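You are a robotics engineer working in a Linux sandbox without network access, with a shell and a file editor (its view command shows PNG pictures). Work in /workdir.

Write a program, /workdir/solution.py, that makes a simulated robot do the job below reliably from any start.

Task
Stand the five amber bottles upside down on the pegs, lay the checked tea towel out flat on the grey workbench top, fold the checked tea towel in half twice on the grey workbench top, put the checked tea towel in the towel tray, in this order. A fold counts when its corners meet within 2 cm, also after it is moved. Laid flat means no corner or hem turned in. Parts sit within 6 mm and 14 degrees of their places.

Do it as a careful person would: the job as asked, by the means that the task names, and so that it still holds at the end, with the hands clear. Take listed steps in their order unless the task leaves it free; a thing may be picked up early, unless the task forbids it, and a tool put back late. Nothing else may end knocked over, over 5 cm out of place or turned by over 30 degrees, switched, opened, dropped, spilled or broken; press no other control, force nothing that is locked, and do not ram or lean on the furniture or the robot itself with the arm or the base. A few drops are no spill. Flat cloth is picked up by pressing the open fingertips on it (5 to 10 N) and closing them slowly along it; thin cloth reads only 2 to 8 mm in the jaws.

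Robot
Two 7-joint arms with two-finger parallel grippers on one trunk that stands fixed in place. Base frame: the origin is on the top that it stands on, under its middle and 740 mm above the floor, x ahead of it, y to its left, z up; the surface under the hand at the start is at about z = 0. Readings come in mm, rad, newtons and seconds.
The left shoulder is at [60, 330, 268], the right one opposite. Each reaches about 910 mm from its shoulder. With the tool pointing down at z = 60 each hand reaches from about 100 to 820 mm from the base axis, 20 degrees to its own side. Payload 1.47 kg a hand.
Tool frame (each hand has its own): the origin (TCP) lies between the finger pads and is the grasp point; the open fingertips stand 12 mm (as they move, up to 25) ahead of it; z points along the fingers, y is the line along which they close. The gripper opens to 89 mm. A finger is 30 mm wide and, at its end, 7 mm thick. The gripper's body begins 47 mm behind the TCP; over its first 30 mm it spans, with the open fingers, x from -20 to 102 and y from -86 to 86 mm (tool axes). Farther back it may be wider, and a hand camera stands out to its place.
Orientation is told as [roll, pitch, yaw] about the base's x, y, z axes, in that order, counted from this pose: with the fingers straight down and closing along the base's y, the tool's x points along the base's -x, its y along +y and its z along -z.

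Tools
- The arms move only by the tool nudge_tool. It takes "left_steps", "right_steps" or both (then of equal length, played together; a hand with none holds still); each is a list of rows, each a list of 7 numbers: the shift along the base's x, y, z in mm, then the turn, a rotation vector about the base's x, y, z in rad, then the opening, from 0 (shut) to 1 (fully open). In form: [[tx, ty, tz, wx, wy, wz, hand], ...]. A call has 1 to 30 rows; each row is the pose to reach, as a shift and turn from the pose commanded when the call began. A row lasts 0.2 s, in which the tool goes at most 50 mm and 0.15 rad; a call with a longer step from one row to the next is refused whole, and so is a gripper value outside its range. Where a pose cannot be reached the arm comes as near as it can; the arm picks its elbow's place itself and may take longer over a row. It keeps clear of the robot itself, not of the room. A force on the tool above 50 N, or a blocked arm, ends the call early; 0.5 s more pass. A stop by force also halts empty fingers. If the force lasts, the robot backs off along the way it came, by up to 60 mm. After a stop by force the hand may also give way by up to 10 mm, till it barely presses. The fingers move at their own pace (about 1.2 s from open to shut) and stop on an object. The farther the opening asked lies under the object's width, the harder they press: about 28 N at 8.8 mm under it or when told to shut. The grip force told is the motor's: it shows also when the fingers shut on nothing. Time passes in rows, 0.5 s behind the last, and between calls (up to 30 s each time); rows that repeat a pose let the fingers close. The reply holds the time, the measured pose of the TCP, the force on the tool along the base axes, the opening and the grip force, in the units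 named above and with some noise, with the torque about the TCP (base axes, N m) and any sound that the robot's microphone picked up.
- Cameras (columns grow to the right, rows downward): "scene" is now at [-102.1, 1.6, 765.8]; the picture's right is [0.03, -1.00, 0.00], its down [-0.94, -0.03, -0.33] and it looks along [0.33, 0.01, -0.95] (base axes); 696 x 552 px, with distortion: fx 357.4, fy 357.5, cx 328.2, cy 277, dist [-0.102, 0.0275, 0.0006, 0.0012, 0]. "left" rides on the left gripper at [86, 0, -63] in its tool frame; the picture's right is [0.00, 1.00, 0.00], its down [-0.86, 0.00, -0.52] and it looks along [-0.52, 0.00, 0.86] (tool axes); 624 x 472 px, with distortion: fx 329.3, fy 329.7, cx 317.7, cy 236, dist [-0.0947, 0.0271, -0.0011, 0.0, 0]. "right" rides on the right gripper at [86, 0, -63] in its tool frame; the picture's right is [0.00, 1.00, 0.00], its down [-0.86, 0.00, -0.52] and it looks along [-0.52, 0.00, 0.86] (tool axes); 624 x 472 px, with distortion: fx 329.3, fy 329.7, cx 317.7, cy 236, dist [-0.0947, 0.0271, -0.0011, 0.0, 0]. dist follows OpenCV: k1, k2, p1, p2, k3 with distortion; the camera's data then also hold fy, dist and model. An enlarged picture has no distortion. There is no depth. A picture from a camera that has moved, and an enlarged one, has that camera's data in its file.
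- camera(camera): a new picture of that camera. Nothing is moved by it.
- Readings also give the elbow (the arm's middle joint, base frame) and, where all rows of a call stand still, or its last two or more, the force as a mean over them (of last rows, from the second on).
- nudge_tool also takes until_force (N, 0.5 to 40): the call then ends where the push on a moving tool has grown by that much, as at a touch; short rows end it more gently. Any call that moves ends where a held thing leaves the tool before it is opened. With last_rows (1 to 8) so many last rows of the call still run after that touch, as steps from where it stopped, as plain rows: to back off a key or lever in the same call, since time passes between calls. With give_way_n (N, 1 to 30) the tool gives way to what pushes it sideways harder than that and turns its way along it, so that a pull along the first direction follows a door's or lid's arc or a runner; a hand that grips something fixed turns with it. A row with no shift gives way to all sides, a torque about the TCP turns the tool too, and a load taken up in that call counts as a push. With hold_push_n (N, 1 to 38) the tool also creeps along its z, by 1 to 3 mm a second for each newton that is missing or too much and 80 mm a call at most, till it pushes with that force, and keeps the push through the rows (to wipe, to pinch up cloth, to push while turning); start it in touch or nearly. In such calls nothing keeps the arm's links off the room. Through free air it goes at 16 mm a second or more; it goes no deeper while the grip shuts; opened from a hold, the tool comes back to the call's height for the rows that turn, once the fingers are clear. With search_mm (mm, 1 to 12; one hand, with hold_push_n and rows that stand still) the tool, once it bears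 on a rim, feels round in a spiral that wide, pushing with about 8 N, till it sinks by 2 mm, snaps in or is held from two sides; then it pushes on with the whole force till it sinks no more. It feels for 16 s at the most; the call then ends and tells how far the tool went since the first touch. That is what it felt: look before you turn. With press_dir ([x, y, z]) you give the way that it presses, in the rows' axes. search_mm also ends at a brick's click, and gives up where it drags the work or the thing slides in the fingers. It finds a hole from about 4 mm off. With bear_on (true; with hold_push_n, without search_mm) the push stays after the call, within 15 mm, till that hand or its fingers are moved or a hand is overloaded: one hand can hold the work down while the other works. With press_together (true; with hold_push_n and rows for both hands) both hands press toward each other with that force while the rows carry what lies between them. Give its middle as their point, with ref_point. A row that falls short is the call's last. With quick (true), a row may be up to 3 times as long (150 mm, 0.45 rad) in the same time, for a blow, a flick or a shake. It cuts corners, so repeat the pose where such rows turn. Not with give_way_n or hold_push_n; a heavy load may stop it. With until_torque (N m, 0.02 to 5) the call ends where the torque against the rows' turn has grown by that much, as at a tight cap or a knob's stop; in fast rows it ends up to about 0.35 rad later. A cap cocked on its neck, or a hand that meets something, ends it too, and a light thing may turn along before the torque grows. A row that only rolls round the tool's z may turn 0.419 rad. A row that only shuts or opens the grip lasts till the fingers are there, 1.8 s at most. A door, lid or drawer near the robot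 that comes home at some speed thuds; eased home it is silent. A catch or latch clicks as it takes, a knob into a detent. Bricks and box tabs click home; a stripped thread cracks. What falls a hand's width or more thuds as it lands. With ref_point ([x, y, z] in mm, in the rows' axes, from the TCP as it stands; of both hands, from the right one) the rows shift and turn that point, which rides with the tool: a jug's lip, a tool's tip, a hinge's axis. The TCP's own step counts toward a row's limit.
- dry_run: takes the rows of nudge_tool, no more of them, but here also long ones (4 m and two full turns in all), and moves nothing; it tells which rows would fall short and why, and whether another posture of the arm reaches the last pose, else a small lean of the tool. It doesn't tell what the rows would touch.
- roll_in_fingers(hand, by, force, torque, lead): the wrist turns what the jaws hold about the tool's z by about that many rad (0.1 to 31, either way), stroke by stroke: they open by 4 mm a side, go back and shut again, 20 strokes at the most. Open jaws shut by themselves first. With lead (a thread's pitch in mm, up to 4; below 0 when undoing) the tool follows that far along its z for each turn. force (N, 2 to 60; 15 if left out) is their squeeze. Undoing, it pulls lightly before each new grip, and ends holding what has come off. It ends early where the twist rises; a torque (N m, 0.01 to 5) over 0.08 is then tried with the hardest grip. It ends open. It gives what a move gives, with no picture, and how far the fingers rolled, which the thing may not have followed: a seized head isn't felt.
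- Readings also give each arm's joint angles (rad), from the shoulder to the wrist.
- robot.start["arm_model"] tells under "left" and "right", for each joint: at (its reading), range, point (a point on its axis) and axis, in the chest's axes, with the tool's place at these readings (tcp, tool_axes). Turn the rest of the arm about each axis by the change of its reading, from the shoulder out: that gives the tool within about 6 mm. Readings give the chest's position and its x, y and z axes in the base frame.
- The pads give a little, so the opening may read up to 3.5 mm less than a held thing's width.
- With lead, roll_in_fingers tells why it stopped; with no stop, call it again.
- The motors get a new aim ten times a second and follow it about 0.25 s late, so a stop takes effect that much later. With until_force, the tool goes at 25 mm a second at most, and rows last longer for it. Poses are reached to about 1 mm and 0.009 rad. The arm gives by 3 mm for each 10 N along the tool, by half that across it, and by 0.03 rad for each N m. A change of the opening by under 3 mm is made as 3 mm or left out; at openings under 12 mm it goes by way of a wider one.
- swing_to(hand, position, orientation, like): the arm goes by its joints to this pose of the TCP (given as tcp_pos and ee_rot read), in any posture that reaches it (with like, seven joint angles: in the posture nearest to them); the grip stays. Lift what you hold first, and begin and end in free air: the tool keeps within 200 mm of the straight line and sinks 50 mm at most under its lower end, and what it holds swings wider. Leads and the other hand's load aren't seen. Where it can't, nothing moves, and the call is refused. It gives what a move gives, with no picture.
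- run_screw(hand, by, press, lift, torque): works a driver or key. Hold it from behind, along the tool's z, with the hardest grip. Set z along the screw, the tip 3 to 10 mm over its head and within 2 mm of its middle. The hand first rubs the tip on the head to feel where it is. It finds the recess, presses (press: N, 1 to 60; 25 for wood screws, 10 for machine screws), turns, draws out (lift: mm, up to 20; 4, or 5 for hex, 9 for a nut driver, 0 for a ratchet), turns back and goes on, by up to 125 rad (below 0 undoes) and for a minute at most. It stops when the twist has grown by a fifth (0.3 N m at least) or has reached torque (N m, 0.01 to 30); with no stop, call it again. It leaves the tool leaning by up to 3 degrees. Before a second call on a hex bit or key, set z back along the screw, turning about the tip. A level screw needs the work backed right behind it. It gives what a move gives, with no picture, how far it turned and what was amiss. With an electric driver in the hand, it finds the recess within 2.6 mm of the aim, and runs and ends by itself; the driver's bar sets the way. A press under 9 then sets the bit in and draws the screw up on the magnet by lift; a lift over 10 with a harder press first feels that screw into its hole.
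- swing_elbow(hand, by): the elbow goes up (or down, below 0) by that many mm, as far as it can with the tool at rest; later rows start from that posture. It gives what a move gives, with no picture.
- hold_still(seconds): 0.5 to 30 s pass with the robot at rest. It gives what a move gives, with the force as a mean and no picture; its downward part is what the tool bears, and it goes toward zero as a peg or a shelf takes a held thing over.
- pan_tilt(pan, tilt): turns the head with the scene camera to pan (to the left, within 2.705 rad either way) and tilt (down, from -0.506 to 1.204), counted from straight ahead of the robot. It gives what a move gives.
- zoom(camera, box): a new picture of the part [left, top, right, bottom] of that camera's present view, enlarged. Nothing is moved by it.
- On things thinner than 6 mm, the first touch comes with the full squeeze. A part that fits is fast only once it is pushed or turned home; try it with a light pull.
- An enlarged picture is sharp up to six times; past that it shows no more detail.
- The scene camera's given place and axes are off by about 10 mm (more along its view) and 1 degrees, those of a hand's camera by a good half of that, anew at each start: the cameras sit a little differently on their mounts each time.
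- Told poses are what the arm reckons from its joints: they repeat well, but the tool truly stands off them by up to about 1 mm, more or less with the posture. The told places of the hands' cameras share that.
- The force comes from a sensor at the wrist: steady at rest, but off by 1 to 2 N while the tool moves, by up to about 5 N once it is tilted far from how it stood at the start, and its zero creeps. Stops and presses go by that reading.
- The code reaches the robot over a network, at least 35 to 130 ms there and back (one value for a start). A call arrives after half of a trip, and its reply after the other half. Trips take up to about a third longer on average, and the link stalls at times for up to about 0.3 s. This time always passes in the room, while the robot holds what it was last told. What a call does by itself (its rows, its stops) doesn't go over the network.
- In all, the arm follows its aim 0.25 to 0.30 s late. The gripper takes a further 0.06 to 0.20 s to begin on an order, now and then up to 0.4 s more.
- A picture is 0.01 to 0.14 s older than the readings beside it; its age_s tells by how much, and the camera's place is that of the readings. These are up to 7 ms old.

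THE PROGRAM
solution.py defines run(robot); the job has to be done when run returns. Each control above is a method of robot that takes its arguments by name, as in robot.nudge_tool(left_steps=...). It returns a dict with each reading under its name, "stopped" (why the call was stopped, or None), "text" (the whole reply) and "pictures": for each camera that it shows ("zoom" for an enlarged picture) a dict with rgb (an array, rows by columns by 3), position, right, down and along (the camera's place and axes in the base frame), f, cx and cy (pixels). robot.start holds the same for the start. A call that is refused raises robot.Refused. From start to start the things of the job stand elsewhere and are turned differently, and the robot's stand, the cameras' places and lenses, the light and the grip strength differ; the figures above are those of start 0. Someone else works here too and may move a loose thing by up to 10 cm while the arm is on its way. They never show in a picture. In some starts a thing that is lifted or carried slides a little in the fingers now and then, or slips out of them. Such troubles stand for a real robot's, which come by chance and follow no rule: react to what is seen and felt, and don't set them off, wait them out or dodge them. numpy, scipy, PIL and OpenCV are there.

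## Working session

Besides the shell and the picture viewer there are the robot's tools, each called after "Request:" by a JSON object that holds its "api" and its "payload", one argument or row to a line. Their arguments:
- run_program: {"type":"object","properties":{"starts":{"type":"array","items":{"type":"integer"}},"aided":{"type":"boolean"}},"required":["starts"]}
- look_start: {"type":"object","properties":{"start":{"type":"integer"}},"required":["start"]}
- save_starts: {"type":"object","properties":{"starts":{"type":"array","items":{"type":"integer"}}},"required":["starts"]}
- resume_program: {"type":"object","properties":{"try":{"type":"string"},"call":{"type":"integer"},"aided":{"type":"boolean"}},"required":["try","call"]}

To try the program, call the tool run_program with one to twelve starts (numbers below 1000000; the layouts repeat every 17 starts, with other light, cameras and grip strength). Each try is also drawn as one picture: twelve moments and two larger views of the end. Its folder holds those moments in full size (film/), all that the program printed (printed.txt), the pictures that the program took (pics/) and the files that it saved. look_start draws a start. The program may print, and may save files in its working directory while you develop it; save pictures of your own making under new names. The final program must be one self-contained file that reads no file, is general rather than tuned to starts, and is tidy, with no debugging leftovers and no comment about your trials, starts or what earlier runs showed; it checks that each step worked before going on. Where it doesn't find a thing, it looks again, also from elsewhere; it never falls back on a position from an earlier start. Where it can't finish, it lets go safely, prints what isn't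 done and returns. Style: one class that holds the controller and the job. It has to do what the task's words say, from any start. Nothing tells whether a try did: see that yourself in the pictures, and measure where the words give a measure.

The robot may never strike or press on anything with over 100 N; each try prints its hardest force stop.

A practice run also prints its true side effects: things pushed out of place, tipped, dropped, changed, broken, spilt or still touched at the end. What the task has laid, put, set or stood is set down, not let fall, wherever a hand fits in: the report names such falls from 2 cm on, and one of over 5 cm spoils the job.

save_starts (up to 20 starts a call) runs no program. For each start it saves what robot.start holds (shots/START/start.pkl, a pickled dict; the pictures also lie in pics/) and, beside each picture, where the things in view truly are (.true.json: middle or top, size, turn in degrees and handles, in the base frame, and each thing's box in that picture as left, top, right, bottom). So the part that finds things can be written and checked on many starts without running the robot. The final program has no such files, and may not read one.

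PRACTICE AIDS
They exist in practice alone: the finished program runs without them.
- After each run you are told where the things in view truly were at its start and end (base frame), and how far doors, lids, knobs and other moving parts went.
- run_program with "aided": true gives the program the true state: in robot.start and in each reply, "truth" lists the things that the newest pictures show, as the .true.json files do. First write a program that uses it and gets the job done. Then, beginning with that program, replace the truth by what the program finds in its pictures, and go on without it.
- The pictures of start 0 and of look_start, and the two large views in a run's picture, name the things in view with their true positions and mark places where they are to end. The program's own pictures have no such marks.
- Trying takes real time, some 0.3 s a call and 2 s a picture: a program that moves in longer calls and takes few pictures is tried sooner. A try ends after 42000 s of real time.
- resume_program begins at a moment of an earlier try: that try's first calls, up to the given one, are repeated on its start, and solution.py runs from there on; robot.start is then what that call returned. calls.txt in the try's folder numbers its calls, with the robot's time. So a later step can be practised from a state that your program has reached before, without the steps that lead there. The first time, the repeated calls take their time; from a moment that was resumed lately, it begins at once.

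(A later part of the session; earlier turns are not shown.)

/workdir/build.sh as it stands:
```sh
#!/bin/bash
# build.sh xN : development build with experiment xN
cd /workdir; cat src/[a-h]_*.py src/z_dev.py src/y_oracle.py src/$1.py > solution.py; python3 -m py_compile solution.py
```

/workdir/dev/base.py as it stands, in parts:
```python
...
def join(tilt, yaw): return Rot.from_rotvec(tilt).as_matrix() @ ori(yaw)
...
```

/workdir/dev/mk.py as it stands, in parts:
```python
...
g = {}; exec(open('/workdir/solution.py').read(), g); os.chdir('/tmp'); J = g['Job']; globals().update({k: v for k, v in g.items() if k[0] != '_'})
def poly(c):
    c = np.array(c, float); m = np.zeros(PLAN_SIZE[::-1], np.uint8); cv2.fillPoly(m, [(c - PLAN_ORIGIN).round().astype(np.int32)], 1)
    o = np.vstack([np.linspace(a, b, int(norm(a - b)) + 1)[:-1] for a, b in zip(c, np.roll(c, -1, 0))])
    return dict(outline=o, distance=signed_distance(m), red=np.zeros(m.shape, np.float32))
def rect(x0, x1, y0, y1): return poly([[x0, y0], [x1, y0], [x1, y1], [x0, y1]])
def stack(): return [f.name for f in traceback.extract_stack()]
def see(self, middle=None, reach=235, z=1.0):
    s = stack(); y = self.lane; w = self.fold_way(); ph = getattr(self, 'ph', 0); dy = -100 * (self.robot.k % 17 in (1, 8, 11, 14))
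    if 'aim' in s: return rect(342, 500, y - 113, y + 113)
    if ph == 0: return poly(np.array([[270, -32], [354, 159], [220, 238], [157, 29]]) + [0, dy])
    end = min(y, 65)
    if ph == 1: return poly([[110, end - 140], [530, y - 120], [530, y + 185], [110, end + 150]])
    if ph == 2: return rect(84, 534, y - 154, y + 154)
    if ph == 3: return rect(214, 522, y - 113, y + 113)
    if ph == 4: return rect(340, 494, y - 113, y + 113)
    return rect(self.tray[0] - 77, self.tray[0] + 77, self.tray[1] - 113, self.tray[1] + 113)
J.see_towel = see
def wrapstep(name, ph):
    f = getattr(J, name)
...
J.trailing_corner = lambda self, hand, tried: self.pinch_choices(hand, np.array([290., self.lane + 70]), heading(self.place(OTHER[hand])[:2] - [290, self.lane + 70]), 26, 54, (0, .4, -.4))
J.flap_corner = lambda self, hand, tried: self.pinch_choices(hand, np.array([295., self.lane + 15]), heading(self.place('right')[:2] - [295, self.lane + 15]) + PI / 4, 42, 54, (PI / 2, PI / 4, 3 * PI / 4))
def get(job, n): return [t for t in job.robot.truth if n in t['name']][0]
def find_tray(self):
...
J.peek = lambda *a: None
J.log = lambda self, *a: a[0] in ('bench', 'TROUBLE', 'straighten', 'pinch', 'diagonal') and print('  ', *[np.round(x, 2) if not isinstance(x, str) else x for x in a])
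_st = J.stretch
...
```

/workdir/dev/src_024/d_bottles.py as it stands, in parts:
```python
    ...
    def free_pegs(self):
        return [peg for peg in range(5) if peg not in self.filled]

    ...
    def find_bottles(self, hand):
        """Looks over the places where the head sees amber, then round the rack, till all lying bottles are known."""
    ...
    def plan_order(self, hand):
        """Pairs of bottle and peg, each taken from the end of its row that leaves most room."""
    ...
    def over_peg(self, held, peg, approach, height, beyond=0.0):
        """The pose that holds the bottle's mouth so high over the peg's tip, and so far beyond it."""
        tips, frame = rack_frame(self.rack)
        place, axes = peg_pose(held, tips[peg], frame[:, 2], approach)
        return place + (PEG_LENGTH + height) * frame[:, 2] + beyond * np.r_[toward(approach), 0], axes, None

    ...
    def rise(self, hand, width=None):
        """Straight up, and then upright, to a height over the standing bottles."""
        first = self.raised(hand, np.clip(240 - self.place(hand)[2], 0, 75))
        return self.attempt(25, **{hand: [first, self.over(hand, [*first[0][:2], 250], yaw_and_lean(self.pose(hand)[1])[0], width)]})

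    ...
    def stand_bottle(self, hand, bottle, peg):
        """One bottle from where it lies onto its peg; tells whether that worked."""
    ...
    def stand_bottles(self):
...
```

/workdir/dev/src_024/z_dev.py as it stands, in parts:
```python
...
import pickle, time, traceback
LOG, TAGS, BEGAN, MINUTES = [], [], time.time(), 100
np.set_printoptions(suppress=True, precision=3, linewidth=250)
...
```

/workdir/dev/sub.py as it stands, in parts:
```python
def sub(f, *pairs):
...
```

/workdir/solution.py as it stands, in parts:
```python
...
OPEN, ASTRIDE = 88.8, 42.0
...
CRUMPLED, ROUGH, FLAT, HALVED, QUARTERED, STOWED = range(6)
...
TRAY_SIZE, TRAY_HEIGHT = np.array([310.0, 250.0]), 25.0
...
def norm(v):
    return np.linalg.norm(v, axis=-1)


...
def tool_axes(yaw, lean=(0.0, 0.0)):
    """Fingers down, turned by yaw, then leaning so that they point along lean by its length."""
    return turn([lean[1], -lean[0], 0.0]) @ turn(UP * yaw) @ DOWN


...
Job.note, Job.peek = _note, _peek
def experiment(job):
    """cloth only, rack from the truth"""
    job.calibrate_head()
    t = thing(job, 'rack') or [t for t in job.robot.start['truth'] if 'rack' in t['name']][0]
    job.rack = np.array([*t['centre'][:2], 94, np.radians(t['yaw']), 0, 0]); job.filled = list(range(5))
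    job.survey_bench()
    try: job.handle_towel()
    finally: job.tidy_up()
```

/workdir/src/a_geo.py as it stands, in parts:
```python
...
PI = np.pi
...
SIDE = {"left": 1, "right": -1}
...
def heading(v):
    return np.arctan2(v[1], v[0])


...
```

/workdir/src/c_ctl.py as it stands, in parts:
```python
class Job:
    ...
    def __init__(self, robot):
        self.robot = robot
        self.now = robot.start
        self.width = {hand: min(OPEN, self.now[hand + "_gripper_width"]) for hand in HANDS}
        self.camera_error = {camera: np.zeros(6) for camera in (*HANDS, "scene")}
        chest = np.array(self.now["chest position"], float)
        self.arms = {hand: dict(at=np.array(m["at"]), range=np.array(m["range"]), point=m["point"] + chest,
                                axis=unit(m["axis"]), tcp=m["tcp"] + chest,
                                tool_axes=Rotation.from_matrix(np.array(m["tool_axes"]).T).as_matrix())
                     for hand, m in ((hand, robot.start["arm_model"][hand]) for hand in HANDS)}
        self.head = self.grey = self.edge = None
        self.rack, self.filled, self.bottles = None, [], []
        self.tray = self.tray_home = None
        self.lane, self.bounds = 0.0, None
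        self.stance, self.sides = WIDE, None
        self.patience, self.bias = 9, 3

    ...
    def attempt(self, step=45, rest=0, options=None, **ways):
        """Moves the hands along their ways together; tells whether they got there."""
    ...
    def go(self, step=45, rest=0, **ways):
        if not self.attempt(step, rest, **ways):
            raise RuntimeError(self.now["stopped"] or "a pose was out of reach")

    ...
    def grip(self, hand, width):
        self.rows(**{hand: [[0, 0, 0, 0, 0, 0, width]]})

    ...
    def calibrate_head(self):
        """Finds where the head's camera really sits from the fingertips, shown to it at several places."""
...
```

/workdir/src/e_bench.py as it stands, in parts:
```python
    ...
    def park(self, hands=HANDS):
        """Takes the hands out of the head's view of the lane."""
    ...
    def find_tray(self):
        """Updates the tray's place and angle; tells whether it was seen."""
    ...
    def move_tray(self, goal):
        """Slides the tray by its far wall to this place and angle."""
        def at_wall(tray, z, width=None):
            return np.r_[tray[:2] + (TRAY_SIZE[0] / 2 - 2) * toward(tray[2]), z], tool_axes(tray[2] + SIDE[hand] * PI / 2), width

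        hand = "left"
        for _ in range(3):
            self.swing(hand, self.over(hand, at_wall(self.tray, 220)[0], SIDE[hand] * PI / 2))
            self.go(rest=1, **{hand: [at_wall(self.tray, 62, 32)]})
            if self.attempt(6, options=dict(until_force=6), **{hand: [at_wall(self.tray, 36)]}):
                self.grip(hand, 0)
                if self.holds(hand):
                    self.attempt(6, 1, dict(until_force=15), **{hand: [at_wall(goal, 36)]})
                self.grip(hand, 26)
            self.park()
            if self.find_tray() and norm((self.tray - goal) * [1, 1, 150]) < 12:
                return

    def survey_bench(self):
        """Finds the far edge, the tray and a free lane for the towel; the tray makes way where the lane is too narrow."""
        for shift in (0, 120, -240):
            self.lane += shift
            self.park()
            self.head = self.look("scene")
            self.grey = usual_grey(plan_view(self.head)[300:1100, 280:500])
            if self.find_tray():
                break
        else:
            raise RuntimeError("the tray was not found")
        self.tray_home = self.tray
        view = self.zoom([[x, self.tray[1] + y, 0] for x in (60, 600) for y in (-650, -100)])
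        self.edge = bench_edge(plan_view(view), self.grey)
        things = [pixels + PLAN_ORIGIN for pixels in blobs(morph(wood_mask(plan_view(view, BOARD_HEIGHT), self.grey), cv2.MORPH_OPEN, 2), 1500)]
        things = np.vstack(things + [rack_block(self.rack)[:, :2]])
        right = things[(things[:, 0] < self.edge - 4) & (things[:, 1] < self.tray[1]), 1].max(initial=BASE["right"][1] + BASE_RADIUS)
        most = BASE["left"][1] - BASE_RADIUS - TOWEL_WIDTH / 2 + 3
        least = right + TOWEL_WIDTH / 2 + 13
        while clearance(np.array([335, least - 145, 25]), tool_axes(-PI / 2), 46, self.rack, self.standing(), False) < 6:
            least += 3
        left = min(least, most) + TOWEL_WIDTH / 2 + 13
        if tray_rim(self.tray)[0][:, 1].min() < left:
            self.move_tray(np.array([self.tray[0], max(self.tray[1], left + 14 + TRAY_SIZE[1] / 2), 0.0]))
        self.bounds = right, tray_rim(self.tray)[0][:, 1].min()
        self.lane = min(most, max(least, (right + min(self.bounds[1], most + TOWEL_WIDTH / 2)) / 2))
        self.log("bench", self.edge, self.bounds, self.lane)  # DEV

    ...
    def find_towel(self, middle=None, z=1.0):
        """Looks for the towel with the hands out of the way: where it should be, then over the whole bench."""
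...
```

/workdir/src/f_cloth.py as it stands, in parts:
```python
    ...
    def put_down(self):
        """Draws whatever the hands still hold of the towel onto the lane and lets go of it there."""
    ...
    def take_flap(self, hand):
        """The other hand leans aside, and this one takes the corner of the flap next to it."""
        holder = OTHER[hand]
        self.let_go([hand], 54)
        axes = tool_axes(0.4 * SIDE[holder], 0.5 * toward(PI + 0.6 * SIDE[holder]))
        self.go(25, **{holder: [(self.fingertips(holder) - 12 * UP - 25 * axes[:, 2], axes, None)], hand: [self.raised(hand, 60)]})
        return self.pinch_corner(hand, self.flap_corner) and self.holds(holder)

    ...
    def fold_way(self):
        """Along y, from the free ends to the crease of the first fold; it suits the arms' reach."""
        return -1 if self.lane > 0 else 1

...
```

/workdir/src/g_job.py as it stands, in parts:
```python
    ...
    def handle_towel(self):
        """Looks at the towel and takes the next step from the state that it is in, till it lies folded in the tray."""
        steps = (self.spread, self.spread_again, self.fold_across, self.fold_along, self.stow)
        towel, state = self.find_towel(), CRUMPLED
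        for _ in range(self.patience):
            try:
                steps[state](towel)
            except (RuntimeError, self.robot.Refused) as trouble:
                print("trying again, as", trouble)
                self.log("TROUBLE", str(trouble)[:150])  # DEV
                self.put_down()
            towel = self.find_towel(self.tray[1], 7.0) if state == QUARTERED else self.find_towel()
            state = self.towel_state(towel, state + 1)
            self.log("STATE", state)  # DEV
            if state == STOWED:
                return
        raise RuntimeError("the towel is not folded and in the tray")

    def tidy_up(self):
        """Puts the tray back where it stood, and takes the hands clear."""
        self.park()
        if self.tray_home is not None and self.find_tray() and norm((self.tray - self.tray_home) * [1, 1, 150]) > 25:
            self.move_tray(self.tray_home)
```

```bash
cd /workdir && cat dev/sub.py dev/ev.sh dev/p.sh && python3 - <<'E'
s = open('dev/mk.py').read()
a = s.index("def see(self"); b = s.index("J.see_towel = see")
s = s[:a] + '''def see(self, middle=None, reach=235, z=1.0):
    s = stack(); y = self.lane; w = self.fold_way(); ph = getattr(self, 'ph', 0); dy = -100 * (self.robot.k % 17 in (1, 8, 11, 14))
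    if 'aim' in s: return rect(330, 500, y - 114, y + 114)
    out = 'push_out' in s
    if ph == 0: return poly(np.array([[270, -32], [354, 159], [220, 238], [157, 29]]) + [0, dy])
    end = min(y, 65)
    if ph == 1: return poly([[110, end - 140], [550 if out else 530, y - 130], [550 if out else 530, y + 175], [110, end + 150]])
    if ph == 2: return rect(80, 535, y - 157, y + 157)
    if ph == 3: return rect(207 + 30 * out, 521 + 30 * out, y - 114, y + 114)
    if ph == 4: return rect(335 + 62 * out, 492 + 62 * out, y - 114, y + 114)
    return rect(self.tray[0] - 78, self.tray[0] + 78, self.tray[1] - 114, self.tray[1] + 114)
''' + s[b:]
a = s.index("J.flap_corner = "); b = s.index("def get(job, n)")
s = s[:a] + '''FLAP = os.environ.get('FLAP', 'right')
def fake_tips(towel, holder):
    side = 1 if holder[1] > JOB.lane + 38 else -1
    if side != SIDE[FLAP]: return []
    tip = np.array([295., JOB.lane + 38 + side * 25])
    return [(1.0, tip, heading(holder - tip) - side * PI / 4)]
g['flap_tips'] = fake_tips
''' + s[b:]
s = s.replace("a[0] in ('bench', 'TROUBLE', 'straighten', 'pinch', 'diagonal')", "a[0] in ('bench', 'TROUBLE', 'straighten', 'pinch', 'too close')")
open('dev/mk.py', 'w').write(s)
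E
./build.sh x4 && (FLAP=right python3 dev/mk.py q 0 2 4 15 > /tmp/m1.txt 2>&1 & FLAP=left python3 dev/mk.py q 0 1 4 15 > /tmp/m2.txt 2>&1; wait); cat /tmp/m1.txt /tmp/m2.txt
```

```text
def sub(f, *pairs):
    s=open('/workdir/src/'+f).read()
    for a,b in zip(pairs[::2],pairs[1::2]):
        if isinstance(a,tuple):
            i=s.index(a[0]); j=s.index(a[1],i) if a[1] else len(s); s=s[:i]+b+s[j:]
        else:
            assert s.count(a)==1,(f,a,s.count(a)); s=s.replace(a,b)
    open('/workdir/src/'+f,'w').write(s)
#!/bin/bash
# ev.sh run k : events only
grep "^   \(pinch\|diagonal\|short\|TROUBLE\|STATE\|straighten\|aim\|bench\|SPREAD\|lay\|try\)" /workdir/runs/$1_start$2/log.txt | sed 's/^   //; s/pinch \(.\)[a-z]* .*/p\1/; s/TROUBLE /!/; s/diagonal /D/; s/short /S/; s/STATE /=/; s/\.[0-9]*$//' | cut -c1-${3:-28} | tr '\n' ' '; echo
#!/bin/bash
# p.sh run k from to [cols]
awk -v a=$3 -v b=$4 '/^#/{n=substr($1,2)+0} n>=a&&n<=b' /workdir/runs/$1_start$2/log.txt | sed 's/ q\[[^]]*\]//g; s/the commanded pose.*far along as[^[]* \([lr]\[\)/\1/; s/the force on the tool changed by as much as was asked;/FORCE/; s/ r[0-9]* / /; s/\([0-9]\)\.\([0-9][0-9]\)[0-9]*/\1.\2/g' | cut -c1-${5:-200}
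== 0
   move tray [328. 337.  16.] [328. 337.   0.]
   bench 535.5 [-144.81  212.  ] 33.6
   pinch right [287.24   1.87] -0.47 70
   pinch left [310.58  87.71] 0.91 54
   pinch left [331.92  49.02] 0.07 46
   move tray [328. 337.   0.] [328. 337.  16.]
calls 121 time 273
== 2
   move tray [348. 373.   4.] [348. 414.   0.]
   bench 535.5 [-89.31 288.69] 104.69
   pinch right [287.24   1.87] -0.47 70
   pinch left [310.58 158.8 ] 0.91 54
   pinch left [331.92 120.13] 0.07 46
64 spread_again drop_hem {'ELBOW': -106} l[102, 241, 163] r[103, -31, 163]
65 spread_again spread_again {'ELBOW': -101} l[330, 255, 230] r[330, -45, 230]
74 fold_across fold_across {'GAP': (14, 'wrist', 'wrist')} l[230, 230, 252] r[500, 230, 252]
75 fold_across fold_across {'FAST left': 11} l[230, 2, 36] r[500, 2, 36]
76 fold_across let_go {'FAST left': 3} l[230, 2, 111] r[500, 2, 111]
91 fold_along fold_along {'CLEAR right': 7} l[340, 186, 42] r[340, 2, 44]
92 fold_along drop_hem {'CLEAR right': 6} l[329, 193, 155] r[329, -15, 155]
95 fold_along park {'ELBOW': -122} l[329, 193, 205]
   move tray [348. 414.   0.] [348. 373.   4.]
calls 121 time 272
== 4
   move tray [313. 382.  11.] [313. 420.   0.]
   bench 535.5 [-44.63 295.  ] 111.0
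   pinch right [287.24   1.87] -0.47 70
21 spread pinch {'CLEAR right': 9} r[287, 2, 23]
22 spread pinch {'CLEAR right': 9} r[287, 2, 23]
   pinch left [310.58 165.11] 0.91 54
   pinch left [331.92 126.43] 0.07 46
44 spread spread {'CLEAR right': 5} l[150, 210, 50] r[150, -30, 50]
63 spread_again spread_again {'CLEAR right': -1} l[111, 247, 53] r[111, -25, 53]
64 spread_again drop_hem {'BASE left': 7, 'CLEAR right': 6, 'ELBOW': -110} l[102, 247, 163] r[103, -25, 163]
65 spread_again spread_again {'ELBOW': -103} l[330, 261, 230] r[330, -39, 230]
74 fold_across fold_across {'GAP': (12, 'wrist', 'wrist')} l[230, 236, 252] r[500, 236, 252]
75 fold_across fold_across {'FAST left': 11} l[230, 8, 36] r[500, 8, 36]
76 fold_across let_go {'CLEAR left': 4, 'FAST left': 3} l[230, 8, 111] r[500, 8, 111]
92 fold_along drop_hem {'ELBOW': -103} l[329, 200, 155] r[329, -9, 155]
95 fold_along park {'ELBOW': -126} l[329, 200, 205]
   move tray [313. 420.   0.] [313. 382.  11.]
calls 121 time 271
== 15
   bench 535.5 [-41.49 308.32] 111.0
   pinch right [287.24   1.87] -0.97 70
   pinch left [310.58 165.11] 0.91 54
   pinch left [331.92 126.43] 0.07 46
55 spread_again spread_again {'CLEAR right': 6} l[111, 247, 53] r[111, -25, 53]
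56 spread_again drop_hem {'BASE left': 7, 'ELBOW': -110} l[102, 247, 163] r[103, -25, 163]
57 spread_again spread_again {'ELBOW': -104} l[330, 261, 230] r[330, -39, 230]
63 fold_across pinch {'CLEAR right': 9} l[310, 246, 28] r[310, -24, 28]
64 fold_across pinch {'CLEAR right': 9} l[310, 246, 28] r[310, -24, 28]
66 fold_across fold_across {'GAP': (12, 'wrist', 'wrist')} l[230, 236, 252] r[500, 236, 252]
67 fold_across fold_across {'FAST left': 11} l[230, 8, 36] r[500, 8, 36]
68 fold_across let_go {'CLEAR left': 8, 'FAST left': 3} l[230, 8, 111] r[500, 8, 111]
83 fold_along fold_along {'CLEAR right': 6} l[340, 193, 42] r[340, 8, 44]
84 fold_along drop_hem {'CLEAR right': 4, 'ELBOW': -103} l[329, 200, 155] r[329, -9, 155]
87 fold_along park {'ELBOW': -126} l[329, 200, 205]
calls 105 time 244
== 0
   move tray [328. 337.  16.] [328. 337.   0.]
   bench 535.5 [-144.81  212.  ] 33.6
   pinch right [287.24   1.87] -0.47 70
   pinch left [310.58  87.71] 0.91 54
   pinch right [331.92  94.16] -0.07 46
   move tray [328. 337.   0.] [328. 337.  16.]
calls 121 time 273
== 1
   move tray [302. 237.  -8.] [302. 258.   0.]
   bench 535.5 [-221.  133.] -44.0
   pinch right [287.24 -98.13] -0.47 70
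   pinch left [310.58  10.11] 0.91 54
   pinch right [331.92  16.57] -0.07 46
95 fold_along park {'ELBOW': -112} r[330, -148, 205]
   move tray [302. 258.   0.] [302. 237.  -8.]
calls 121 time 273
== 4
   move tray [313. 382.  11.] [313. 420.   0.]
   bench 535.5 [-44.63 295.  ] 111.0
   pinch right [287.24   1.87] -0.47 70
21 spread pinch {'CLEAR right': 9} r[287, 2, 23]
22 spread pinch {'CLEAR right': 9} r[287, 2, 23]
   pinch left [310.58 165.11] 0.91 54
36 spread take_flap {'LIMIT left': (3, 7)} l[515, 365, 80] r[505, -60, 230]
   pinch right [331.92 171.57] -0.07 46
44 spread spread {'CLEAR right': 5} l[150, 210, 50] r[150, -30, 50]
63 spread_again spread_again {'CLEAR right': -1} l[111, 247, 53] r[111, -25, 53]
64 spread_again drop_hem {'BASE left': 7, 'CLEAR right': 6, 'ELBOW': -110} l[102, 247, 163] r[103, -25, 163]
65 spread_again spread_again {'ELBOW': -103} l[330, 261, 230] r[330, -39, 230]
74 fold_across fold_across {'GAP': (12, 'wrist', 'wrist')} l[230, 236, 252] r[500, 236, 252]
75 fold_across fold_across {'FAST left': 11} l[230, 8, 36] r[500, 8, 36]
76 fold_across let_go {'CLEAR left': 4, 'FAST left': 3} l[230, 8, 111] r[500, 8, 111]
92 fold_along drop_hem {'ELBOW': -103} l[329, 200, 155] r[329, -9, 155]
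95 fold_along park {'ELBOW': -126} l[329, 200, 205]
   move tray [313. 420.   0.] [313. 382.  11.]
calls 121 time 272
== 15
   bench 535.5 [-41.49 308.32] 111.0
   pinch right [287.24   1.87] -0.97 70
   pinch left [310.58 165.11] 0.91 54
28 spread take_flap {'LIMIT left': (3, 7)} l[515, 365, 80] r[505, -60, 230]
   pinch right [331.92 171.57] -0.07 46
55 spread_again spread_again {'CLEAR right': 6} l[111, 247, 53] r[111, -25, 53]
56 spread_again drop_hem {'BASE left': 7, 'ELBOW': -110} l[102, 247, 163] r[103, -25, 163]
57 spread_again spread_again {'ELBOW': -104} l[330, 261, 230] r[330, -39, 230]
63 fold_across pinch {'CLEAR right': 9} l[310, 246, 28] r[310, -24, 28]
64 fold_across pinch {'CLEAR right': 9} l[310, 246, 28] r[310, -24, 28]
66 fold_across fold_across {'GAP': (12, 'wrist', 'wrist')} l[230, 236, 252] r[500, 236, 252]
67 fold_across fold_across {'FAST left': 11} l[230, 8, 36] r[500, 8, 36]
68 fold_across let_go {'CLEAR left': 8, 'FAST left': 3} l[230, 8, 111] r[500, 8, 111]
83 fold_along fold_along {'CLEAR right': 6} l[340, 193, 42] r[340, 8, 44]
84 fold_along drop_hem {'CLEAR right': 4, 'ELBOW': -103} l[329, 200, 155] r[329, -9, 155]
87 fold_along park {'ELBOW': -126} l[329, 200, 205]
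calls 105 time 245
```

```bash
cd /workdir && cat src/d_bottles.py
```

```text
    # ------------------------------------------------------------ finding the rack and the bottles

    def free_pegs(self):
        return [peg for peg in range(5) if peg not in self.filled]

    def standing(self):
        return [bottle_on_peg(self.rack, peg) for peg in self.filled]

    def hidden(self, eye, points):
        """Which of the points lie behind a standing bottle."""
        sight = eye + np.linspace(0.3, 1, 40)[:, None, None] * (points - eye)
        gaps = [segment_distance(sight, foot + 10 * axis, foot + 60 * axis).min(0) for foot, axis in self.standing()]
        return np.min(gaps + [np.full(len(points), np.inf)], 0) < BOTTLE_RADIUS + 3

    def peg_errors(self, view, rack, pegs, outline=True):
        """How far (mm) the pegs' outlines or middle lines lie off the green in a view, as a function of the rack's
        pose and the camera's error; only the points count that the given pose puts in sight."""
        distance = signed_distance(peg_mask(view["rgb"]))
        depths = 0.0 if outline else np.repeat([0.5, 2, 3, 3, 3, 3], len(pegs))

        def points(rack):
            tips, frame = rack_frame(rack)
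            if outline:
                return np.vstack([peg_outline(view["place"], tips[peg], frame[:, 2]) for peg in pegs])
            return np.vstack([tips[pegs] - s * frame[:, 2] for s in (1, 4, 20, 36, 52, PEG_LENGTH)])
        seen = in_picture(view, project(view, points(rack)), 6) & ~self.hidden(view["place"], points(rack))
        scale = (points(rack) - view["place"]) @ view["axes"][:, 2] / view["focus"][0]
        return lambda rack, error=np.zeros(6): (sample(distance, project(corrected(view, error), points(rack))) * scale + depths)[seen]

    def fit_rack(self, views, start):
        rack = start
        for outline, widths in ((False, (8, 3)), (True, (1.5, 0.6))):
            errors = [self.peg_errors(view, rack, self.free_pegs(), outline) for view in views]
            rack = robust_fit(lambda r: np.concatenate([e(r) for e in errors] + [(r - start) / [30, 30, 10, 0.05, 0.1, 0.1]]),
                              rack, RACK_STEPS, widths)
        return rack

    def shift_rack(self, view, peg):
        """The rack's pose as a close view of this peg and the free ones beside it shows it, or None."""
        rack, pegs = self.rack, [other for other in self.free_pegs() if abs(other - peg) <= 1]
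        doubt = np.array([4.0, 4.0, 0.8])
        for outline, widths in ((False, (3,)), (True, (1.0, 0.4))):
            errors = self.peg_errors(view, rack, pegs, outline)
            rack = np.r_[robust_fit(lambda tip: np.r_[errors(np.r_[tip, rack[3:]]), (tip - self.rack[:3]) @ view["axes"] / doubt],
                                    rack[:3], [0.5] * 3, widths), rack[3:]]
        self.log("close", rack - self.rack, self.peg_match(view, rack, [peg]))  # DEV
        return rack if self.peg_match(view, rack, [peg]) > 0.55 and norm(rack - self.rack) < 7 else None

    def peg_match(self, view, rack, pegs):
        """The share of these pegs' outline that the view confirms."""
        errors = self.peg_errors(view, rack, pegs)(rack)
        return np.sum(np.abs(errors) < 1.6) / max(6, len(errors))

    def search_rack(self, views, centre):
        """The rack pose near a place that best explains the free pegs and the bottles on the others."""
        yaws = np.arange(0, PI, 0.06) if self.rack is None else self.rack[3] + np.arange(-0.7, 0.71, 0.05)
        height = 90.0 if self.rack is None else self.rack[2]
        grid = np.stack(np.meshgrid(*[c + np.arange(-96, 97, 6.0) for c in centre[:2]], yaws), -1).reshape(-1, 3)
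        cost = np.zeros(len(grid))
        for view in views:
            distances = [signed_distance(mask(view["rgb"])) for mask in (peg_mask, dark_mask)]
            for peg in range(5):
                xy = grid[:, :2] + (peg - 2) * PEG_PITCH * toward(grid[:, 2]).T
                for below in (8, 45):
                    pixels = project(view, np.c_[xy, np.full(len(grid), height - below)])
                    distance = np.clip(sample(distances[peg in self.filled], pixels), 0, 25)
                    cost += np.where(in_picture(view, pixels), distance, 12)
        x, y, yaw = grid[cost.argmin()]
        return np.array([x, y, height, yaw, 0.0, 0.0])

    def seen_pegs(self, view):
        """Rough places of the peg-like green spots in a view."""
        places = []
        for pixels in blobs(peg_mask(view["rgb"]), 8):
            place = on_plane(view, pixels.mean(0), 65)
            if 25 < len(pixels) * (norm(place - view["place"]) / view["focus"][0]) ** 2 < 700 and 120 < place[0] < 650:
                places.append(place)
        return np.array(places).reshape(-1, 3)

    def survey_rack(self, hand, centre, calibrate=False):
        """Looks at the rack from three sides and finds its pose; returns the views, or None where it isn't there."""
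        azimuth = heading(centre[:2] - BASE[hand])
        place = np.r_[centre[:2] + 15 * toward(azimuth), 255]
        self.swing(hand, self.over(hand, place, azimuth + PI - 1.2))
        views = [self.look_from(hand, place, azimuth + PI + twist) for twist in (-1.2, 0, 1.2)]
        if calibrate:
            views = self.calibrate(hand, views)
        pegs = self.free_pegs()
        if not pegs:
            return views
        for search in (False, True)[self.rack is None:]:
            rack = self.fit_rack(views, self.search_rack(views, centre) if search else self.rack)
            match = sorted(self.peg_match(view, rack, pegs) for view in views)
            self.log("rack", search, rack, match)  # DEV
            if match[1] > 0.55:
                break
        else:
            return None
        if calibrate:
            fingers, errors = self.finger_errors(views), [self.peg_errors(view, rack, pegs) for view in views]
            both = robust_fit(lambda x: np.concatenate([fingers(x[:6])] + [1.3 * e(x[6:], x[:6]) for e in errors]),
                              np.r_[np.zeros(6), rack], CAMERA_STEPS + RACK_STEPS, (0.8,))
            self.camera_error[hand] += both[:6]
            views, rack = [corrected(view, both[:6]) for view in views], both[6:]
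            self.log("cal", self.camera_error[hand], rack)  # DEV
        self.rack = rack
        return views

    def find_rack(self, hand):
        """Looks where the rack was, then where the head sees pegs, then over the arm's half of the bench."""
        first = self.rack is None
        views = None if first else self.survey_rack(hand, (self.rack[:3] + rack_frame(self.rack)[0][self.free_pegs() or [2]].mean(0)) / 2)
        for y in (None, 0, 130, -130):
            if not views:
                spots = self.seen_pegs(self.look("scene") if y is None else self.look_from(hand, [400, BASE[hand][1] + y, 330], PI))
                views = len(spots) and self.survey_rack(hand, np.median(spots, 0), first)
        if not views:
            raise RuntimeError("the pegs were not found")
        self.filled = [peg for peg in self.filled if sum(self.bare(view, peg) for view in views) < 2]
        self.log("filled", self.filled)  # DEV

    def fit_bottle(self, view, pixels):
        """The foot and axis of a lying bottle that fills these pixels, or None."""
        points = on_plane(view, pixels, 27)
        spread = points - points.mean(0)
        axis = np.linalg.svd(spread, full_matrices=False)[2][0]
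        axis *= np.sign(np.sum((spread @ axis) ** 3))
        if not (75 < np.ptp(spread @ axis) < 135 and np.ptp(spread @ np.cross(UP, axis)) < 62):
            return None
        mask = np.zeros(view["rgb"].shape[:2], bool)
        mask[tuple(pixels.astype(int).T[::-1])] = True
        distance = signed_distance(mask)
        level = BOTTLE_RADIUS + BOARD_HEIGHT * (wood_mask(view["rgb"], usual_grey(view["rgb"]))[(distance > 3) & (distance < 14)].mean() > 0.15)

        def errors(x):
            outline = bottle_outline(view["place"], np.r_[x[:2], level], np.r_[toward(x[2]), 0])
            return np.r_[sample(distance, project(view, outline)) - x[3], x[3]]
        x = robust_fit(errors, np.r_[(points.mean(0) - 39 * axis)[:2], heading(axis), 0], [1, 1, 0.01, 0.3])
        self.log("bottle", x, level, np.percentile(np.abs(errors(x)), 70))  # DEV
        if np.percentile(np.abs(errors(x)), 70) > 2.0 or abs(x[3]) > 3:
            return None
        return np.r_[x[:2], level], np.r_[toward(x[2]), 0]

    def seen_bottles(self, view):
        mask = morph(bottle_mask(view["rgb"]), cv2.MORPH_OPEN, 2)
        fits = [self.fit_bottle(view, pixels) for pixels in blobs(mask, 700) if in_picture(view, pixels, 2).all()
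                and all(norm(np.cross(foot + 35 * axis - view["place"], rays(view, pixels.mean(0)))) > 28 for foot, axis in self.standing())]
        return [fit for fit in fits if fit]

    def note_bottles(self, seen):
        self.bottles = [old for old in self.bottles
                        if all(norm(old[0] + 46 * old[1] - foot - 46 * axis) > 30 for foot, axis in seen)] + seen

    def find_bottles(self, hand):
        """Looks over the places where the head sees amber, then round the rack, till all lying bottles are known."""
        scene = self.look("scene")
        amber = np.argwhere(morph(bottle_mask(scene["rgb"]), cv2.MORPH_OPEN, 3))[:, ::-1]
        spots = on_plane(scene, amber, 27) if len(amber) else np.zeros((0, 3))
        near = norm(spots - self.rack[:3]) < 340
        for foot, _ in self.standing():
            near &= norm(np.cross(foot - 30 * UP - scene["place"], unit(spots - scene["place"]))) > 50
        centre = np.median(spots[near], 0)[:2] if near.sum() > 40 else self.rack[:2] + [160, 0]
        self.bottles = []
        for shift in ((0, 0), (60, -90), (60, 90), (-90, 120), (-90, -120), (130, 0)):
            self.note_bottles(self.seen_bottles(self.look_from(hand, [*(centre + shift), 250], PI)))
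            if len(self.bottles) >= len(self.free_pegs()):
                return
        if not self.bottles:
            raise RuntimeError("no lying bottle was found")

    # ------------------------------------------------------------ standing the bottles on the pegs

    def plan_bottle(self, hand, bottle, peg, others):
        """The room, grasp tilt and way of approach that leave most room for this bottle and peg."""
        tips, frame = rack_frame(self.rack)
        stood = [(foot, axis) for foot, axis in others if axis[2] < -0.5]
        choices = []
        for tilt in np.radians([14, 18, 22, 26, 31, 36]):
            place, axes = grasp_pose(*bottle, tilt)
            room = min(clearance(place, axes, ASTRIDE, self.rack, stood) + 5, 16,
                       *[self.reach_margin(hand, place + up * UP, axes) + 12 for up in (0, 75)])
            held = (axes.T @ (bottle[0] - place), axes.T @ bottle[1])
            inward = heading(BASE[hand] - tips[peg, :2])
            for swerve in np.radians(np.arange(-90, 91, 12)):
                pose = peg_pose(held, tips[peg], frame[:, 2], inward + swerve)
                least = min(room, clearance(*pose, ASTRIDE, self.rack, others))
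                choices.append((least - 3 * abs(swerve) - 6 * abs(tilt - 0.5), least, tilt, inward + swerve, pose))
        for _, least, tilt, approach, pose in sorted(choices, key=lambda choice: -choice[0])[:40]:
            if self.reach_margin(hand, *pose) > -10:
                return least, tilt, approach
        return -99.0, 0.4, PI

    def plan_order(self, hand):
        """Pairs of bottle and peg, each taken from the end of its row that leaves most room."""
        row = sorted(self.bottles, key=lambda bottle: bottle[0][1])
        orders = []
        for bottles in (row, row[::-1]):
            for pegs in (self.free_pegs(), self.free_pegs()[::-1]):
                stood, rooms = self.standing(), []
                for i, (bottle, peg) in enumerate(zip(bottles, pegs)):
                    rooms.append(self.plan_bottle(hand, bottle, peg, bottles[i + 1:] + stood)[0])
                    stood.append(bottle_on_peg(self.rack, peg))
                orders.append((min(rooms) + 0.3 * np.mean(rooms), list(zip(bottles, pegs))))
                self.log("order", pegs, np.round(rooms))  # DEV
        return max(orders, key=lambda order: order[0])[1]

    def straddle(self, hand, bottle, others, place, axes):
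        """Lowers the fingers astride a lying bottle; their thin ends first ease it away from a close neighbour."""
        across = np.cross(UP, bottle[1])
        beside = [(foot - bottle[0]) @ across for foot, _ in others if norm(foot - bottle[0]) < 75]
        shift = np.clip(sum(-np.sign(b) * max(0.0, 54 - abs(b)) for b in beside), -6, 6)
        above, goal = place + np.clip(shift, -1.8, 1.8) * across, place + shift * across
        self.go(**{hand: [(above + 45 * UP, axes, ASTRIDE)]})
        self.raise_elbow(hand)
        for _ in range(2):
            if self.attempt(5, options=dict(until_force=7), **{hand: [(p, axes, None) for p in (above + 8 * UP, goal + 8 * UP, goal)]}):
                return True
            self.go(**{hand: [self.raised(hand, 1)]})
            if self.place(hand)[2] < goal[2] + 5 + BOTTLE_RADIUS + BOARD_HEIGHT - bottle[0][2]:
                return True
            above, goal = place, place + 0.5 * shift * across
            self.go(rest=2, **{hand: [(above + 14 * UP, axes, ASTRIDE - 3.5)]})
        return False

    def pick_bottle(self, hand, bottle, peg):
        """Returns how the bottle lies in the hand and the way to its peg, or None where it wasn't picked up."""
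        def nearest(bottles):
            return min(bottles, key=lambda other: norm(other[0] - bottle[0]))

        def others():
            return [other for other in self.bottles if other is not bottle] + self.standing()

        bottle = nearest(self.bottles)
        place, axes = grasp_pose(*bottle, self.plan_bottle(hand, bottle, peg, others())[1])
        self.swing(hand, self.over(hand, [*place[:2], 240], heading(bottle[1]) + PI))
        seen = self.attempt(rest=1, **{hand: [(place + 75 * UP, axes, 50)]}) and self.seen_bottles(self.look(hand))
        if not seen or norm(nearest(seen)[0] - bottle[0]) > 25:
            return None
        self.note_bottles(seen)
        bottle = nearest(seen)
        room, tilt, approach = self.plan_bottle(hand, bottle, peg, others())
        self.log("plan", peg, room, np.degrees([tilt, approach]))  # DEV
        if room < -4:
            return None
        if not self.straddle(hand, bottle, others(), *grasp_pose(*bottle, tilt)):
            return None
        self.grip(hand, 0)
        if not 30 < self.gap(hand) < 40:
            self.grip(hand, ASTRIDE)
            return None
        place, axes = self.pose(hand)
        foot = axes.T @ (bottle[0] - place) * [1, 0, 1]
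        self.raise_elbow(hand)
        self.bottles = [other for other in self.bottles if other is not bottle]
        return (foot, unit(axes.T @ bottle[1] * [1, 0, 1])), approach

    def fit_held(self, view, held):
        """How the bottle lies in the hand; it may have slid or turned since it was grasped."""
        distance = signed_distance(bottle_mask(view["rgb"]))

        def lie(x):
            """Moved along and across its axis in the jaws, turned about their middle, and a little askew."""
            axis = turn([0, x[2], 0]) @ held[1]
            foot = held[0] + 18 * (held[1] - axis) + x[0] * held[1] + x[1] * np.cross([0, 1, 0], held[1])
            return foot * [1, 0, 1] + [0, x[3], 0], unit(axis * [1, 0, 1] + [0, x[4] * axis[0], 0])

        def errors(x):
            foot, axis = lie(x)
            points = bottle_outline(view["place"], view["tcp"] + view["mount"] @ foot, view["mount"] @ axis, True)
            return sample(distance, project(view, points)) - 0.35

        def refined(guess):
            return robust_fit(lambda x: np.r_[errors(x), x / [4, 2.5, 0.03, 0.6, 0.015]], guess, [1, 1, 0.01, 1, 0.01], (3, 1))

        def cost(x):
            return np.minimum(np.abs(errors(x)), 12).mean() + 0.05 * norm(np.array(x[:3]) * [1, 1, 60])

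        guesses = [(a, b, c, 0.3, 0) for a in range(-9, 19, 3) for b in range(-8, 9, 4) for c in np.arange(-0.4, 0.41, 0.05)]
        x = min(refined(np.zeros(5)), refined(min(guesses, key=cost)), key=cost)
        self.log("held", x, np.mean(np.abs(errors(x)) < 2.5))  # DEV
        if np.mean(np.abs(errors(x)) < 2.5) < 0.6:
            return held
        x[1] -= np.clip(0.6 * x[1], -1.5, 1.5)  # the bottle's distance from the camera is the least certain
        return lie(x)

    def over_peg(self, held, peg, approach, height, beyond=0.0):
        """The pose that holds the bottle's mouth so high over the peg's tip, and so far beyond it."""
        tips, frame = rack_frame(self.rack)
        place, axes = peg_pose(held, tips[peg], frame[:, 2], approach)
        return place + (PEG_LENGTH + height) * frame[:, 2] + beyond * np.r_[toward(approach), 0], axes, None

    def thread_bottle(self, hand, grasped, peg, approach):
        """Lowers the held bottle over the peg, feeling for it where the rim touches; tells whether it is seated."""
        def lower(height, step, force):
            return self.attempt(step, options=dict(until_force=force), **{hand: [self.over_peg(held, peg, approach, height, beyond)]})

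        if not self.attempt(rest=1, **{hand: [self.over_peg(grasped, peg, approach, 75)]}):
            return False
        held = self.fit_held(self.look(hand), grasped)
        for beyond in (0, 3.5, -3.5, 7, -7):
            if not self.attempt(5, 1, dict(until_force=6), **{hand: [self.over_peg(held, peg, approach, 10)]}):
                return False
            view = self.look(hand)
            rack = self.shift_rack(view, peg)
            if rack is None or self.gap(hand) < 28:
                return False
            self.rack, held = rack, self.fit_held(view, grasped)
            lower(5, 10, 6)
            if lower(-16, 2.5, 4):
                if lower(7 - PEG_LENGTH, 5, 9):
                    lower(0.5 - PEG_LENGTH, 1.5, 4)
                if norm(self.place(hand) - self.over_peg(held, peg, approach, -PEG_LENGTH)[0]) < 17:
                    return True
            self.go(15, **{hand: [self.over_peg(held, peg, approach, 10, beyond)]})
        return False

    def bare(self, view, peg):
        """Whether the view shows this peg without a bottle on it."""
        tips, frame = rack_frame(self.rack)
        pixels = project(view, tips[peg] - np.outer(np.arange(3, 45, 5), frame[:, 2]))
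        return np.mean(sample(signed_distance(peg_mask(view["rgb"])), pixels) < 4) > 0.5

    def rise(self, hand, width=None):
        """Straight up, and then upright, to a height over the standing bottles."""
        first = self.raised(hand, np.clip(240 - self.place(hand)[2], 0, 75))
        return self.attempt(25, **{hand: [first, self.over(hand, [*first[0][:2], 250], yaw_and_lean(self.pose(hand)[1])[0], width)]})

    def lay_back(self, hand, grasp):
        """Lays the held bottle down again where it was picked up."""
        place, axes = grasp
        self.attempt(30, **{hand: [self.over(hand, [*place[:2], 250], yaw_and_lean(axes)[0]), (place + 45 * UP, axes, None)]})
        self.attempt(4, options=dict(until_force=5), **{hand: [(place, axes, None)]})
        self.grip(hand, ASTRIDE)
        self.rise(hand)

    def stand_bottle(self, hand, bottle, peg):
        """One bottle from where it lies onto its peg; tells whether that worked."""
        picked = self.pick_bottle(hand, bottle, peg)
        grasp = self.pose(hand)
        risen = self.rise(hand)
        if not picked or self.gap(hand) < 28:
            return False
        seated = risen and self.thread_bottle(hand, picked[0], peg, picked[1])
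        if seated:
            self.grip(hand, ASTRIDE)
            self.filled.append(peg)
        up = rack_frame(self.rack)[1][:, 2]
        self.attempt(20, **{hand: [(self.place(hand) + np.clip(240 - self.place(hand)[2], 0, 120) * up, None, None)]})
        if not seated and self.gap(hand) > 28:
            self.lay_back(hand, grasp)
        self.grip(hand, OPEN)
        self.find_rack(hand)
        return peg in self.filled

    def stand_bottles(self):
        spots = self.seen_pegs(self.view("scene", self.robot.start["pictures"]["scene"]))
        hand = "left" if len(spots) and np.median(spots[:, 1]) > 0 else "right"
        self.swing(OTHER[hand], self.over(OTHER[hand], [440, BASE[OTHER[hand]][1], 320], PI))
        self.swing(hand, self.over(hand, [480, BASE[hand][1] + 60 * SIDE[hand], 300], PI))
        self.find_rack(hand)
        for _ in range(8):
            self.find_bottles(hand)
            for bottle, peg in self.plan_order(hand):
                if not self.stand_bottle(hand, bottle, peg):
                    break
            if not self.free_pegs():
                return
            self.grip(hand, OPEN)
        raise RuntimeError("%d bottles are not on their pegs" % len(self.free_pegs()))
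```

```bash
cd /workdir && sed -n 1,110p src/a_geo.py
```

```text
"""Stands five bottles on the pegs of a draining rack, then spreads, folds and stows a checked tea towel.

Lengths are in mm, angles in rad, and places in the robot's base frame.
"""
import cv2
import numpy as np
from scipy import ndimage
from scipy.optimize import least_squares
from scipy.spatial.transform import Rotation

PI = np.pi
UP = np.array([0.0, 0.0, 1.0])
HANDS = ("left", "right")
SIDE = {"left": 1, "right": -1}
OTHER = {"left": "right", "right": "left"}
BASE = {"left": np.array([60.0, 330.0]), "right": np.array([60.0, -330.0])}
DOWN = np.diag([-1.0, 1.0, -1.0])
OPEN, ASTRIDE = 88.8, 42.0
BASE_RADIUS = 65.0
WIDE = {"left": (PI / 2, 0.0), "right": (-PI / 2, 0.0)}
NARROW = {"left": (-PI / 2, 0.15), "right": (-PI / 2, 0.38)}
CRUMPLED, ROUGH, FLAT, HALVED, QUARTERED, STOWED = range(6)

BOTTLE_LENGTH, BOTTLE_RADIUS, LIP_RADIUS, NECK_RADIUS = 92.0, 17.8, 10.2, 8.7
PEG_LENGTH, PEG_RADIUS, PEG_PITCH = 56.0, 3.5, 52.0
BOARD_HEIGHT = 8.7
TRAY_SIZE, TRAY_HEIGHT = np.array([310.0, 250.0]), 25.0
TOWEL_LENGTH, TOWEL_WIDTH = 455.0, 314.0
PLAN_ORIGIN, PLAN_SIZE = np.array([0.0, -600.0]), (660, 1300)
CAMERA_STEPS = [1, 1, 1, 0.004, 0.004, 0.004]
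RACK_STEPS = [1, 1, 1, 0.01, 0.01, 0.01]


# ---------------------------------------------------------------- geometry

def unit(v):
    v = np.asarray(v, float)
    return v / np.maximum(np.linalg.norm(v, axis=-1, keepdims=True), 1e-9)


def norm(v):
    return np.linalg.norm(v, axis=-1)


def heading(v):
    return np.arctan2(v[1], v[0])


def toward(angle):
    return np.array([np.cos(angle), np.sin(angle)])


def wrap(angle):
    return (angle + PI) % (2 * PI) - PI


def turn(vector):
    return Rotation.from_rotvec(vector).as_matrix()


def turn_vector(matrix):
    return Rotation.from_matrix(matrix).as_rotvec()


def tool_axes(yaw, lean=(0.0, 0.0)):
    """Fingers down, turned by yaw, then leaning so that they point along lean by its length."""
    return turn([lean[1], -lean[0], 0.0]) @ turn(UP * yaw) @ DOWN


def yaw_and_lean(axes):
    lean = unit(axes[:2, 2]) * np.arccos(np.clip(-axes[2, 2], -1, 1))
    return heading(-(tool_axes(0.0, lean) @ DOWN).T @ axes[:, 0]), lean


def finger_lead(width):
    """How far the fingertips stand ahead of the tool's centre at this opening."""
    return float(np.interp(width, [0, 40, 55, 70, 80, 89], [25, 24.5, 22.5, 19.3, 16, 12]))


def robust_fit(errors, guess, steps, widths=(3.0, 0.8)):
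    """Least squares that gives less and less weight to outliers; steps are the unknowns' typical sizes."""
    guess, steps = np.asarray(guess, float), np.asarray(steps, float)
    x = np.full(len(guess), 100.0)
    for width in widths:
        x = least_squares(lambda x: errors(guess + (x - 100) * steps), x, loss="cauchy", f_scale=width,
                          diff_step=2e-3, max_nfev=30).x
    return guess + (x - 100) * steps


# ---------------------------------------------------------------- pictures

def corrected(view, error):
    """The view with its camera shifted and turned on its mount."""
    mount = view["mount"]
    return dict(view, place=view["place"] + mount @ error[:3], axes=turn(mount @ error[3:]) @ view["axes"])


def project(view, points):
    q = (np.asarray(points, float) - view["place"]) @ view["axes"]
    x, y = [np.clip(q[..., i] / np.maximum(q[..., 2], 1.0), -2, 2) for i in (0, 1)]
    k1, k2, p1, p2, k3 = view["dist"]
    r = x * x + y * y
    gain = 1 + r * (k1 + r * (k2 + r * k3))
    return np.stack([x * gain + 2 * p1 * x * y + p2 * (r + 2 * x * x),
                     y * gain + 2 * p2 * x * y + p1 * (r + 2 * y * y)], -1) * view["focus"] + view["centre"]


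def rays(view, pixels):
    flat = ((np.asarray(pixels, float) - view["centre"]) / view["focus"]).reshape(-1, 1, 2)
    xy = cv2.undistortPoints(flat, np.eye(3), view["dist"]).reshape(np.shape(pixels))
```

```bash
cd /workdir && cp -r src dev/src_024b && python3 - <<'E'
exec(open('dev/sub.py').read())
sub('f_cloth.py', "tool_axes(0.4 * SIDE[holder], 0.5 * toward", "tool_axes(0.6 * SIDE[holder], 0.5 * toward")
sub('d_bottles.py', "            self.go(15, **{hand: [self.over_peg(held, peg, approach, 10, beyond)]})\n        return False",
 "            if not self.attempt(15, **{hand: [self.over_peg(held, peg, approach, 10, beyond)]}):\n                break\n        return False",
 ("        for _ in range(8):\n            self.find_bottles(hand)", None),
'''        for _ in range(8):
            try:
                self.find_bottles(hand)
                for bottle, peg in self.plan_order(hand):
                    if not self.stand_bottle(hand, bottle, peg):
                        break
            except self.troubles as trouble:
                print("trying again, as", trouble)
                self.log("TROUBLE", str(trouble)[:150])  # DEV
                self.rise(hand)
            if not self.free_pegs():
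                return
            self.grip(hand, OPEN)
        raise RuntimeError("%d bottles are not on their pegs" % len(self.free_pegs()))
''')
sub('c_ctl.py', "        self.tray = self.tray_home = None\n", "        self.tray, self.tray_shift = None, np.zeros(3)\n",
 "        self.now = robot.start\n", "        self.troubles = (RuntimeError, robot.Refused)\n        self.now = robot.start\n")
sub('e_bench.py', "        self.tray_home = self.tray\n", "",
 ("            self.move_tray(np.array([self.tray[0], max(", "        self.bounds = right"),
 "            before = self.tray\n            self.move_tray(np.array([self.tray[0], max(self.tray[1], left + 14 + TRAY_SIZE[1] / 2), 0.0]))\n            self.tray_shift = self.tray - before\n")
sub('g_job.py', "except (RuntimeError, self.robot.Refused) as trouble:", "except self.troubles as trouble:",
 "            towel = self.find_towel(self.tray[1], 7.0) if state == QUARTERED else self.find_towel()\n",
 "            self.park()\n            towel = self.find_towel(self.tray[1], 7.0) if state == QUARTERED and self.find_tray() else self.find_towel()\n",
 ("    def tidy_up(self):", None),
'''    def tidy_up(self):
        """Takes the hands clear, and slides the tray back if it had to make way."""
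        self.park()
        if norm(self.tray_shift * [1, 1, 150]) > 25 and self.find_tray():
            self.move_tray(self.tray - self.tray_shift)

    def work(self):
        """Takes the job's steps in their order; where one can't be finished, it says what isn't done."""
        undone = ["standing the bottles on the pegs", "spreading, folding and stowing the towel", "tidying up"]
        try:
            self.calibrate_head() or self.calibrate_head()
            self.stand_bottles()
            undone.pop(0)
            self.survey_bench()
            self.handle_towel()
            undone.pop(0)
        except self.troubles as trouble:
            print("stopped, as", trouble)
            self.log("STOPPED", str(trouble)[:150])  # DEV
        try:
            self.put_down()
            self.tidy_up()
            undone.pop()
        except self.troubles as trouble:
            print("stopped, as", trouble)
        print("not done: " + "; ".join(undone) if undone else "done")
''')
sub('z_dev.py', "time.time(), 100", "time.time(), 135")
open('src/x5.py', 'w').write('''def experiment(job):
    job.bias = (1, 4)[int(job.robot.start['left_tcp_pos'][0]) % 2]; job.log('bias', job.bias)
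    job.work()
''')
E
grep -n "def put_down" -A 14 src/f_cloth.py | head -5; ./build.sh x4 && FLAP=left python3 dev/mk.py q 4 | cut -c1-120 | head -12; ./build.sh x5; python3 -m pyflakes solution.py 2>/dev/null | head
```

```text
48:    def put_down(self):
49-        """Draws whatever the hands still hold of the towel onto the lane and lets go of it there."""
50-        hands = [hand for hand in HANDS if self.holds(hand)]
51-        for hand in HANDS:
52-            if hand not in hands:
== 4
   move tray [313. 382.  11.] [313. 420.   0.]
   bench 535.5 [-44.63 295.  ] 111.0
   pinch right [287.24   1.87] -0.47 70
21 spread pinch {'CLEAR right': 9} r[287, 2, 23]
22 spread pinch {'CLEAR right': 9} r[287, 2, 23]
   pinch left [310.58 165.11] 0.91 54
   pinch right [331.92 171.57] -0.07 46
44 spread spread {'CLEAR right': 5} l[150, 210, 50] r[150, -30, 50]
63 spread_again spread_again {'CLEAR right': -1} l[111, 247, 53] r[111, -25, 53]
64 spread_again drop_hem {'BASE left': 7, 'CLEAR right': 6, 'ELBOW': -110} l[102, 247, 163] r[103, -25, 163]
65 spread_again spread_again {'ELBOW': -103} l[330, 261, 230] r[330, -39, 230]
```

```bash
cd /workdir && python3 - <<'E'
exec(open('dev/sub.py').read())
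sub('g_job.py', "        try:\n            self.put_down()\n            self.tidy_up()", "        try:\n            self.tidy_up()")
sub('c_ctl.py', "(RuntimeError, robot.Refused)", "(RuntimeError, ValueError, cv2.error, robot.Refused)")
E
./build.sh x5
```

```text
(no output)
```

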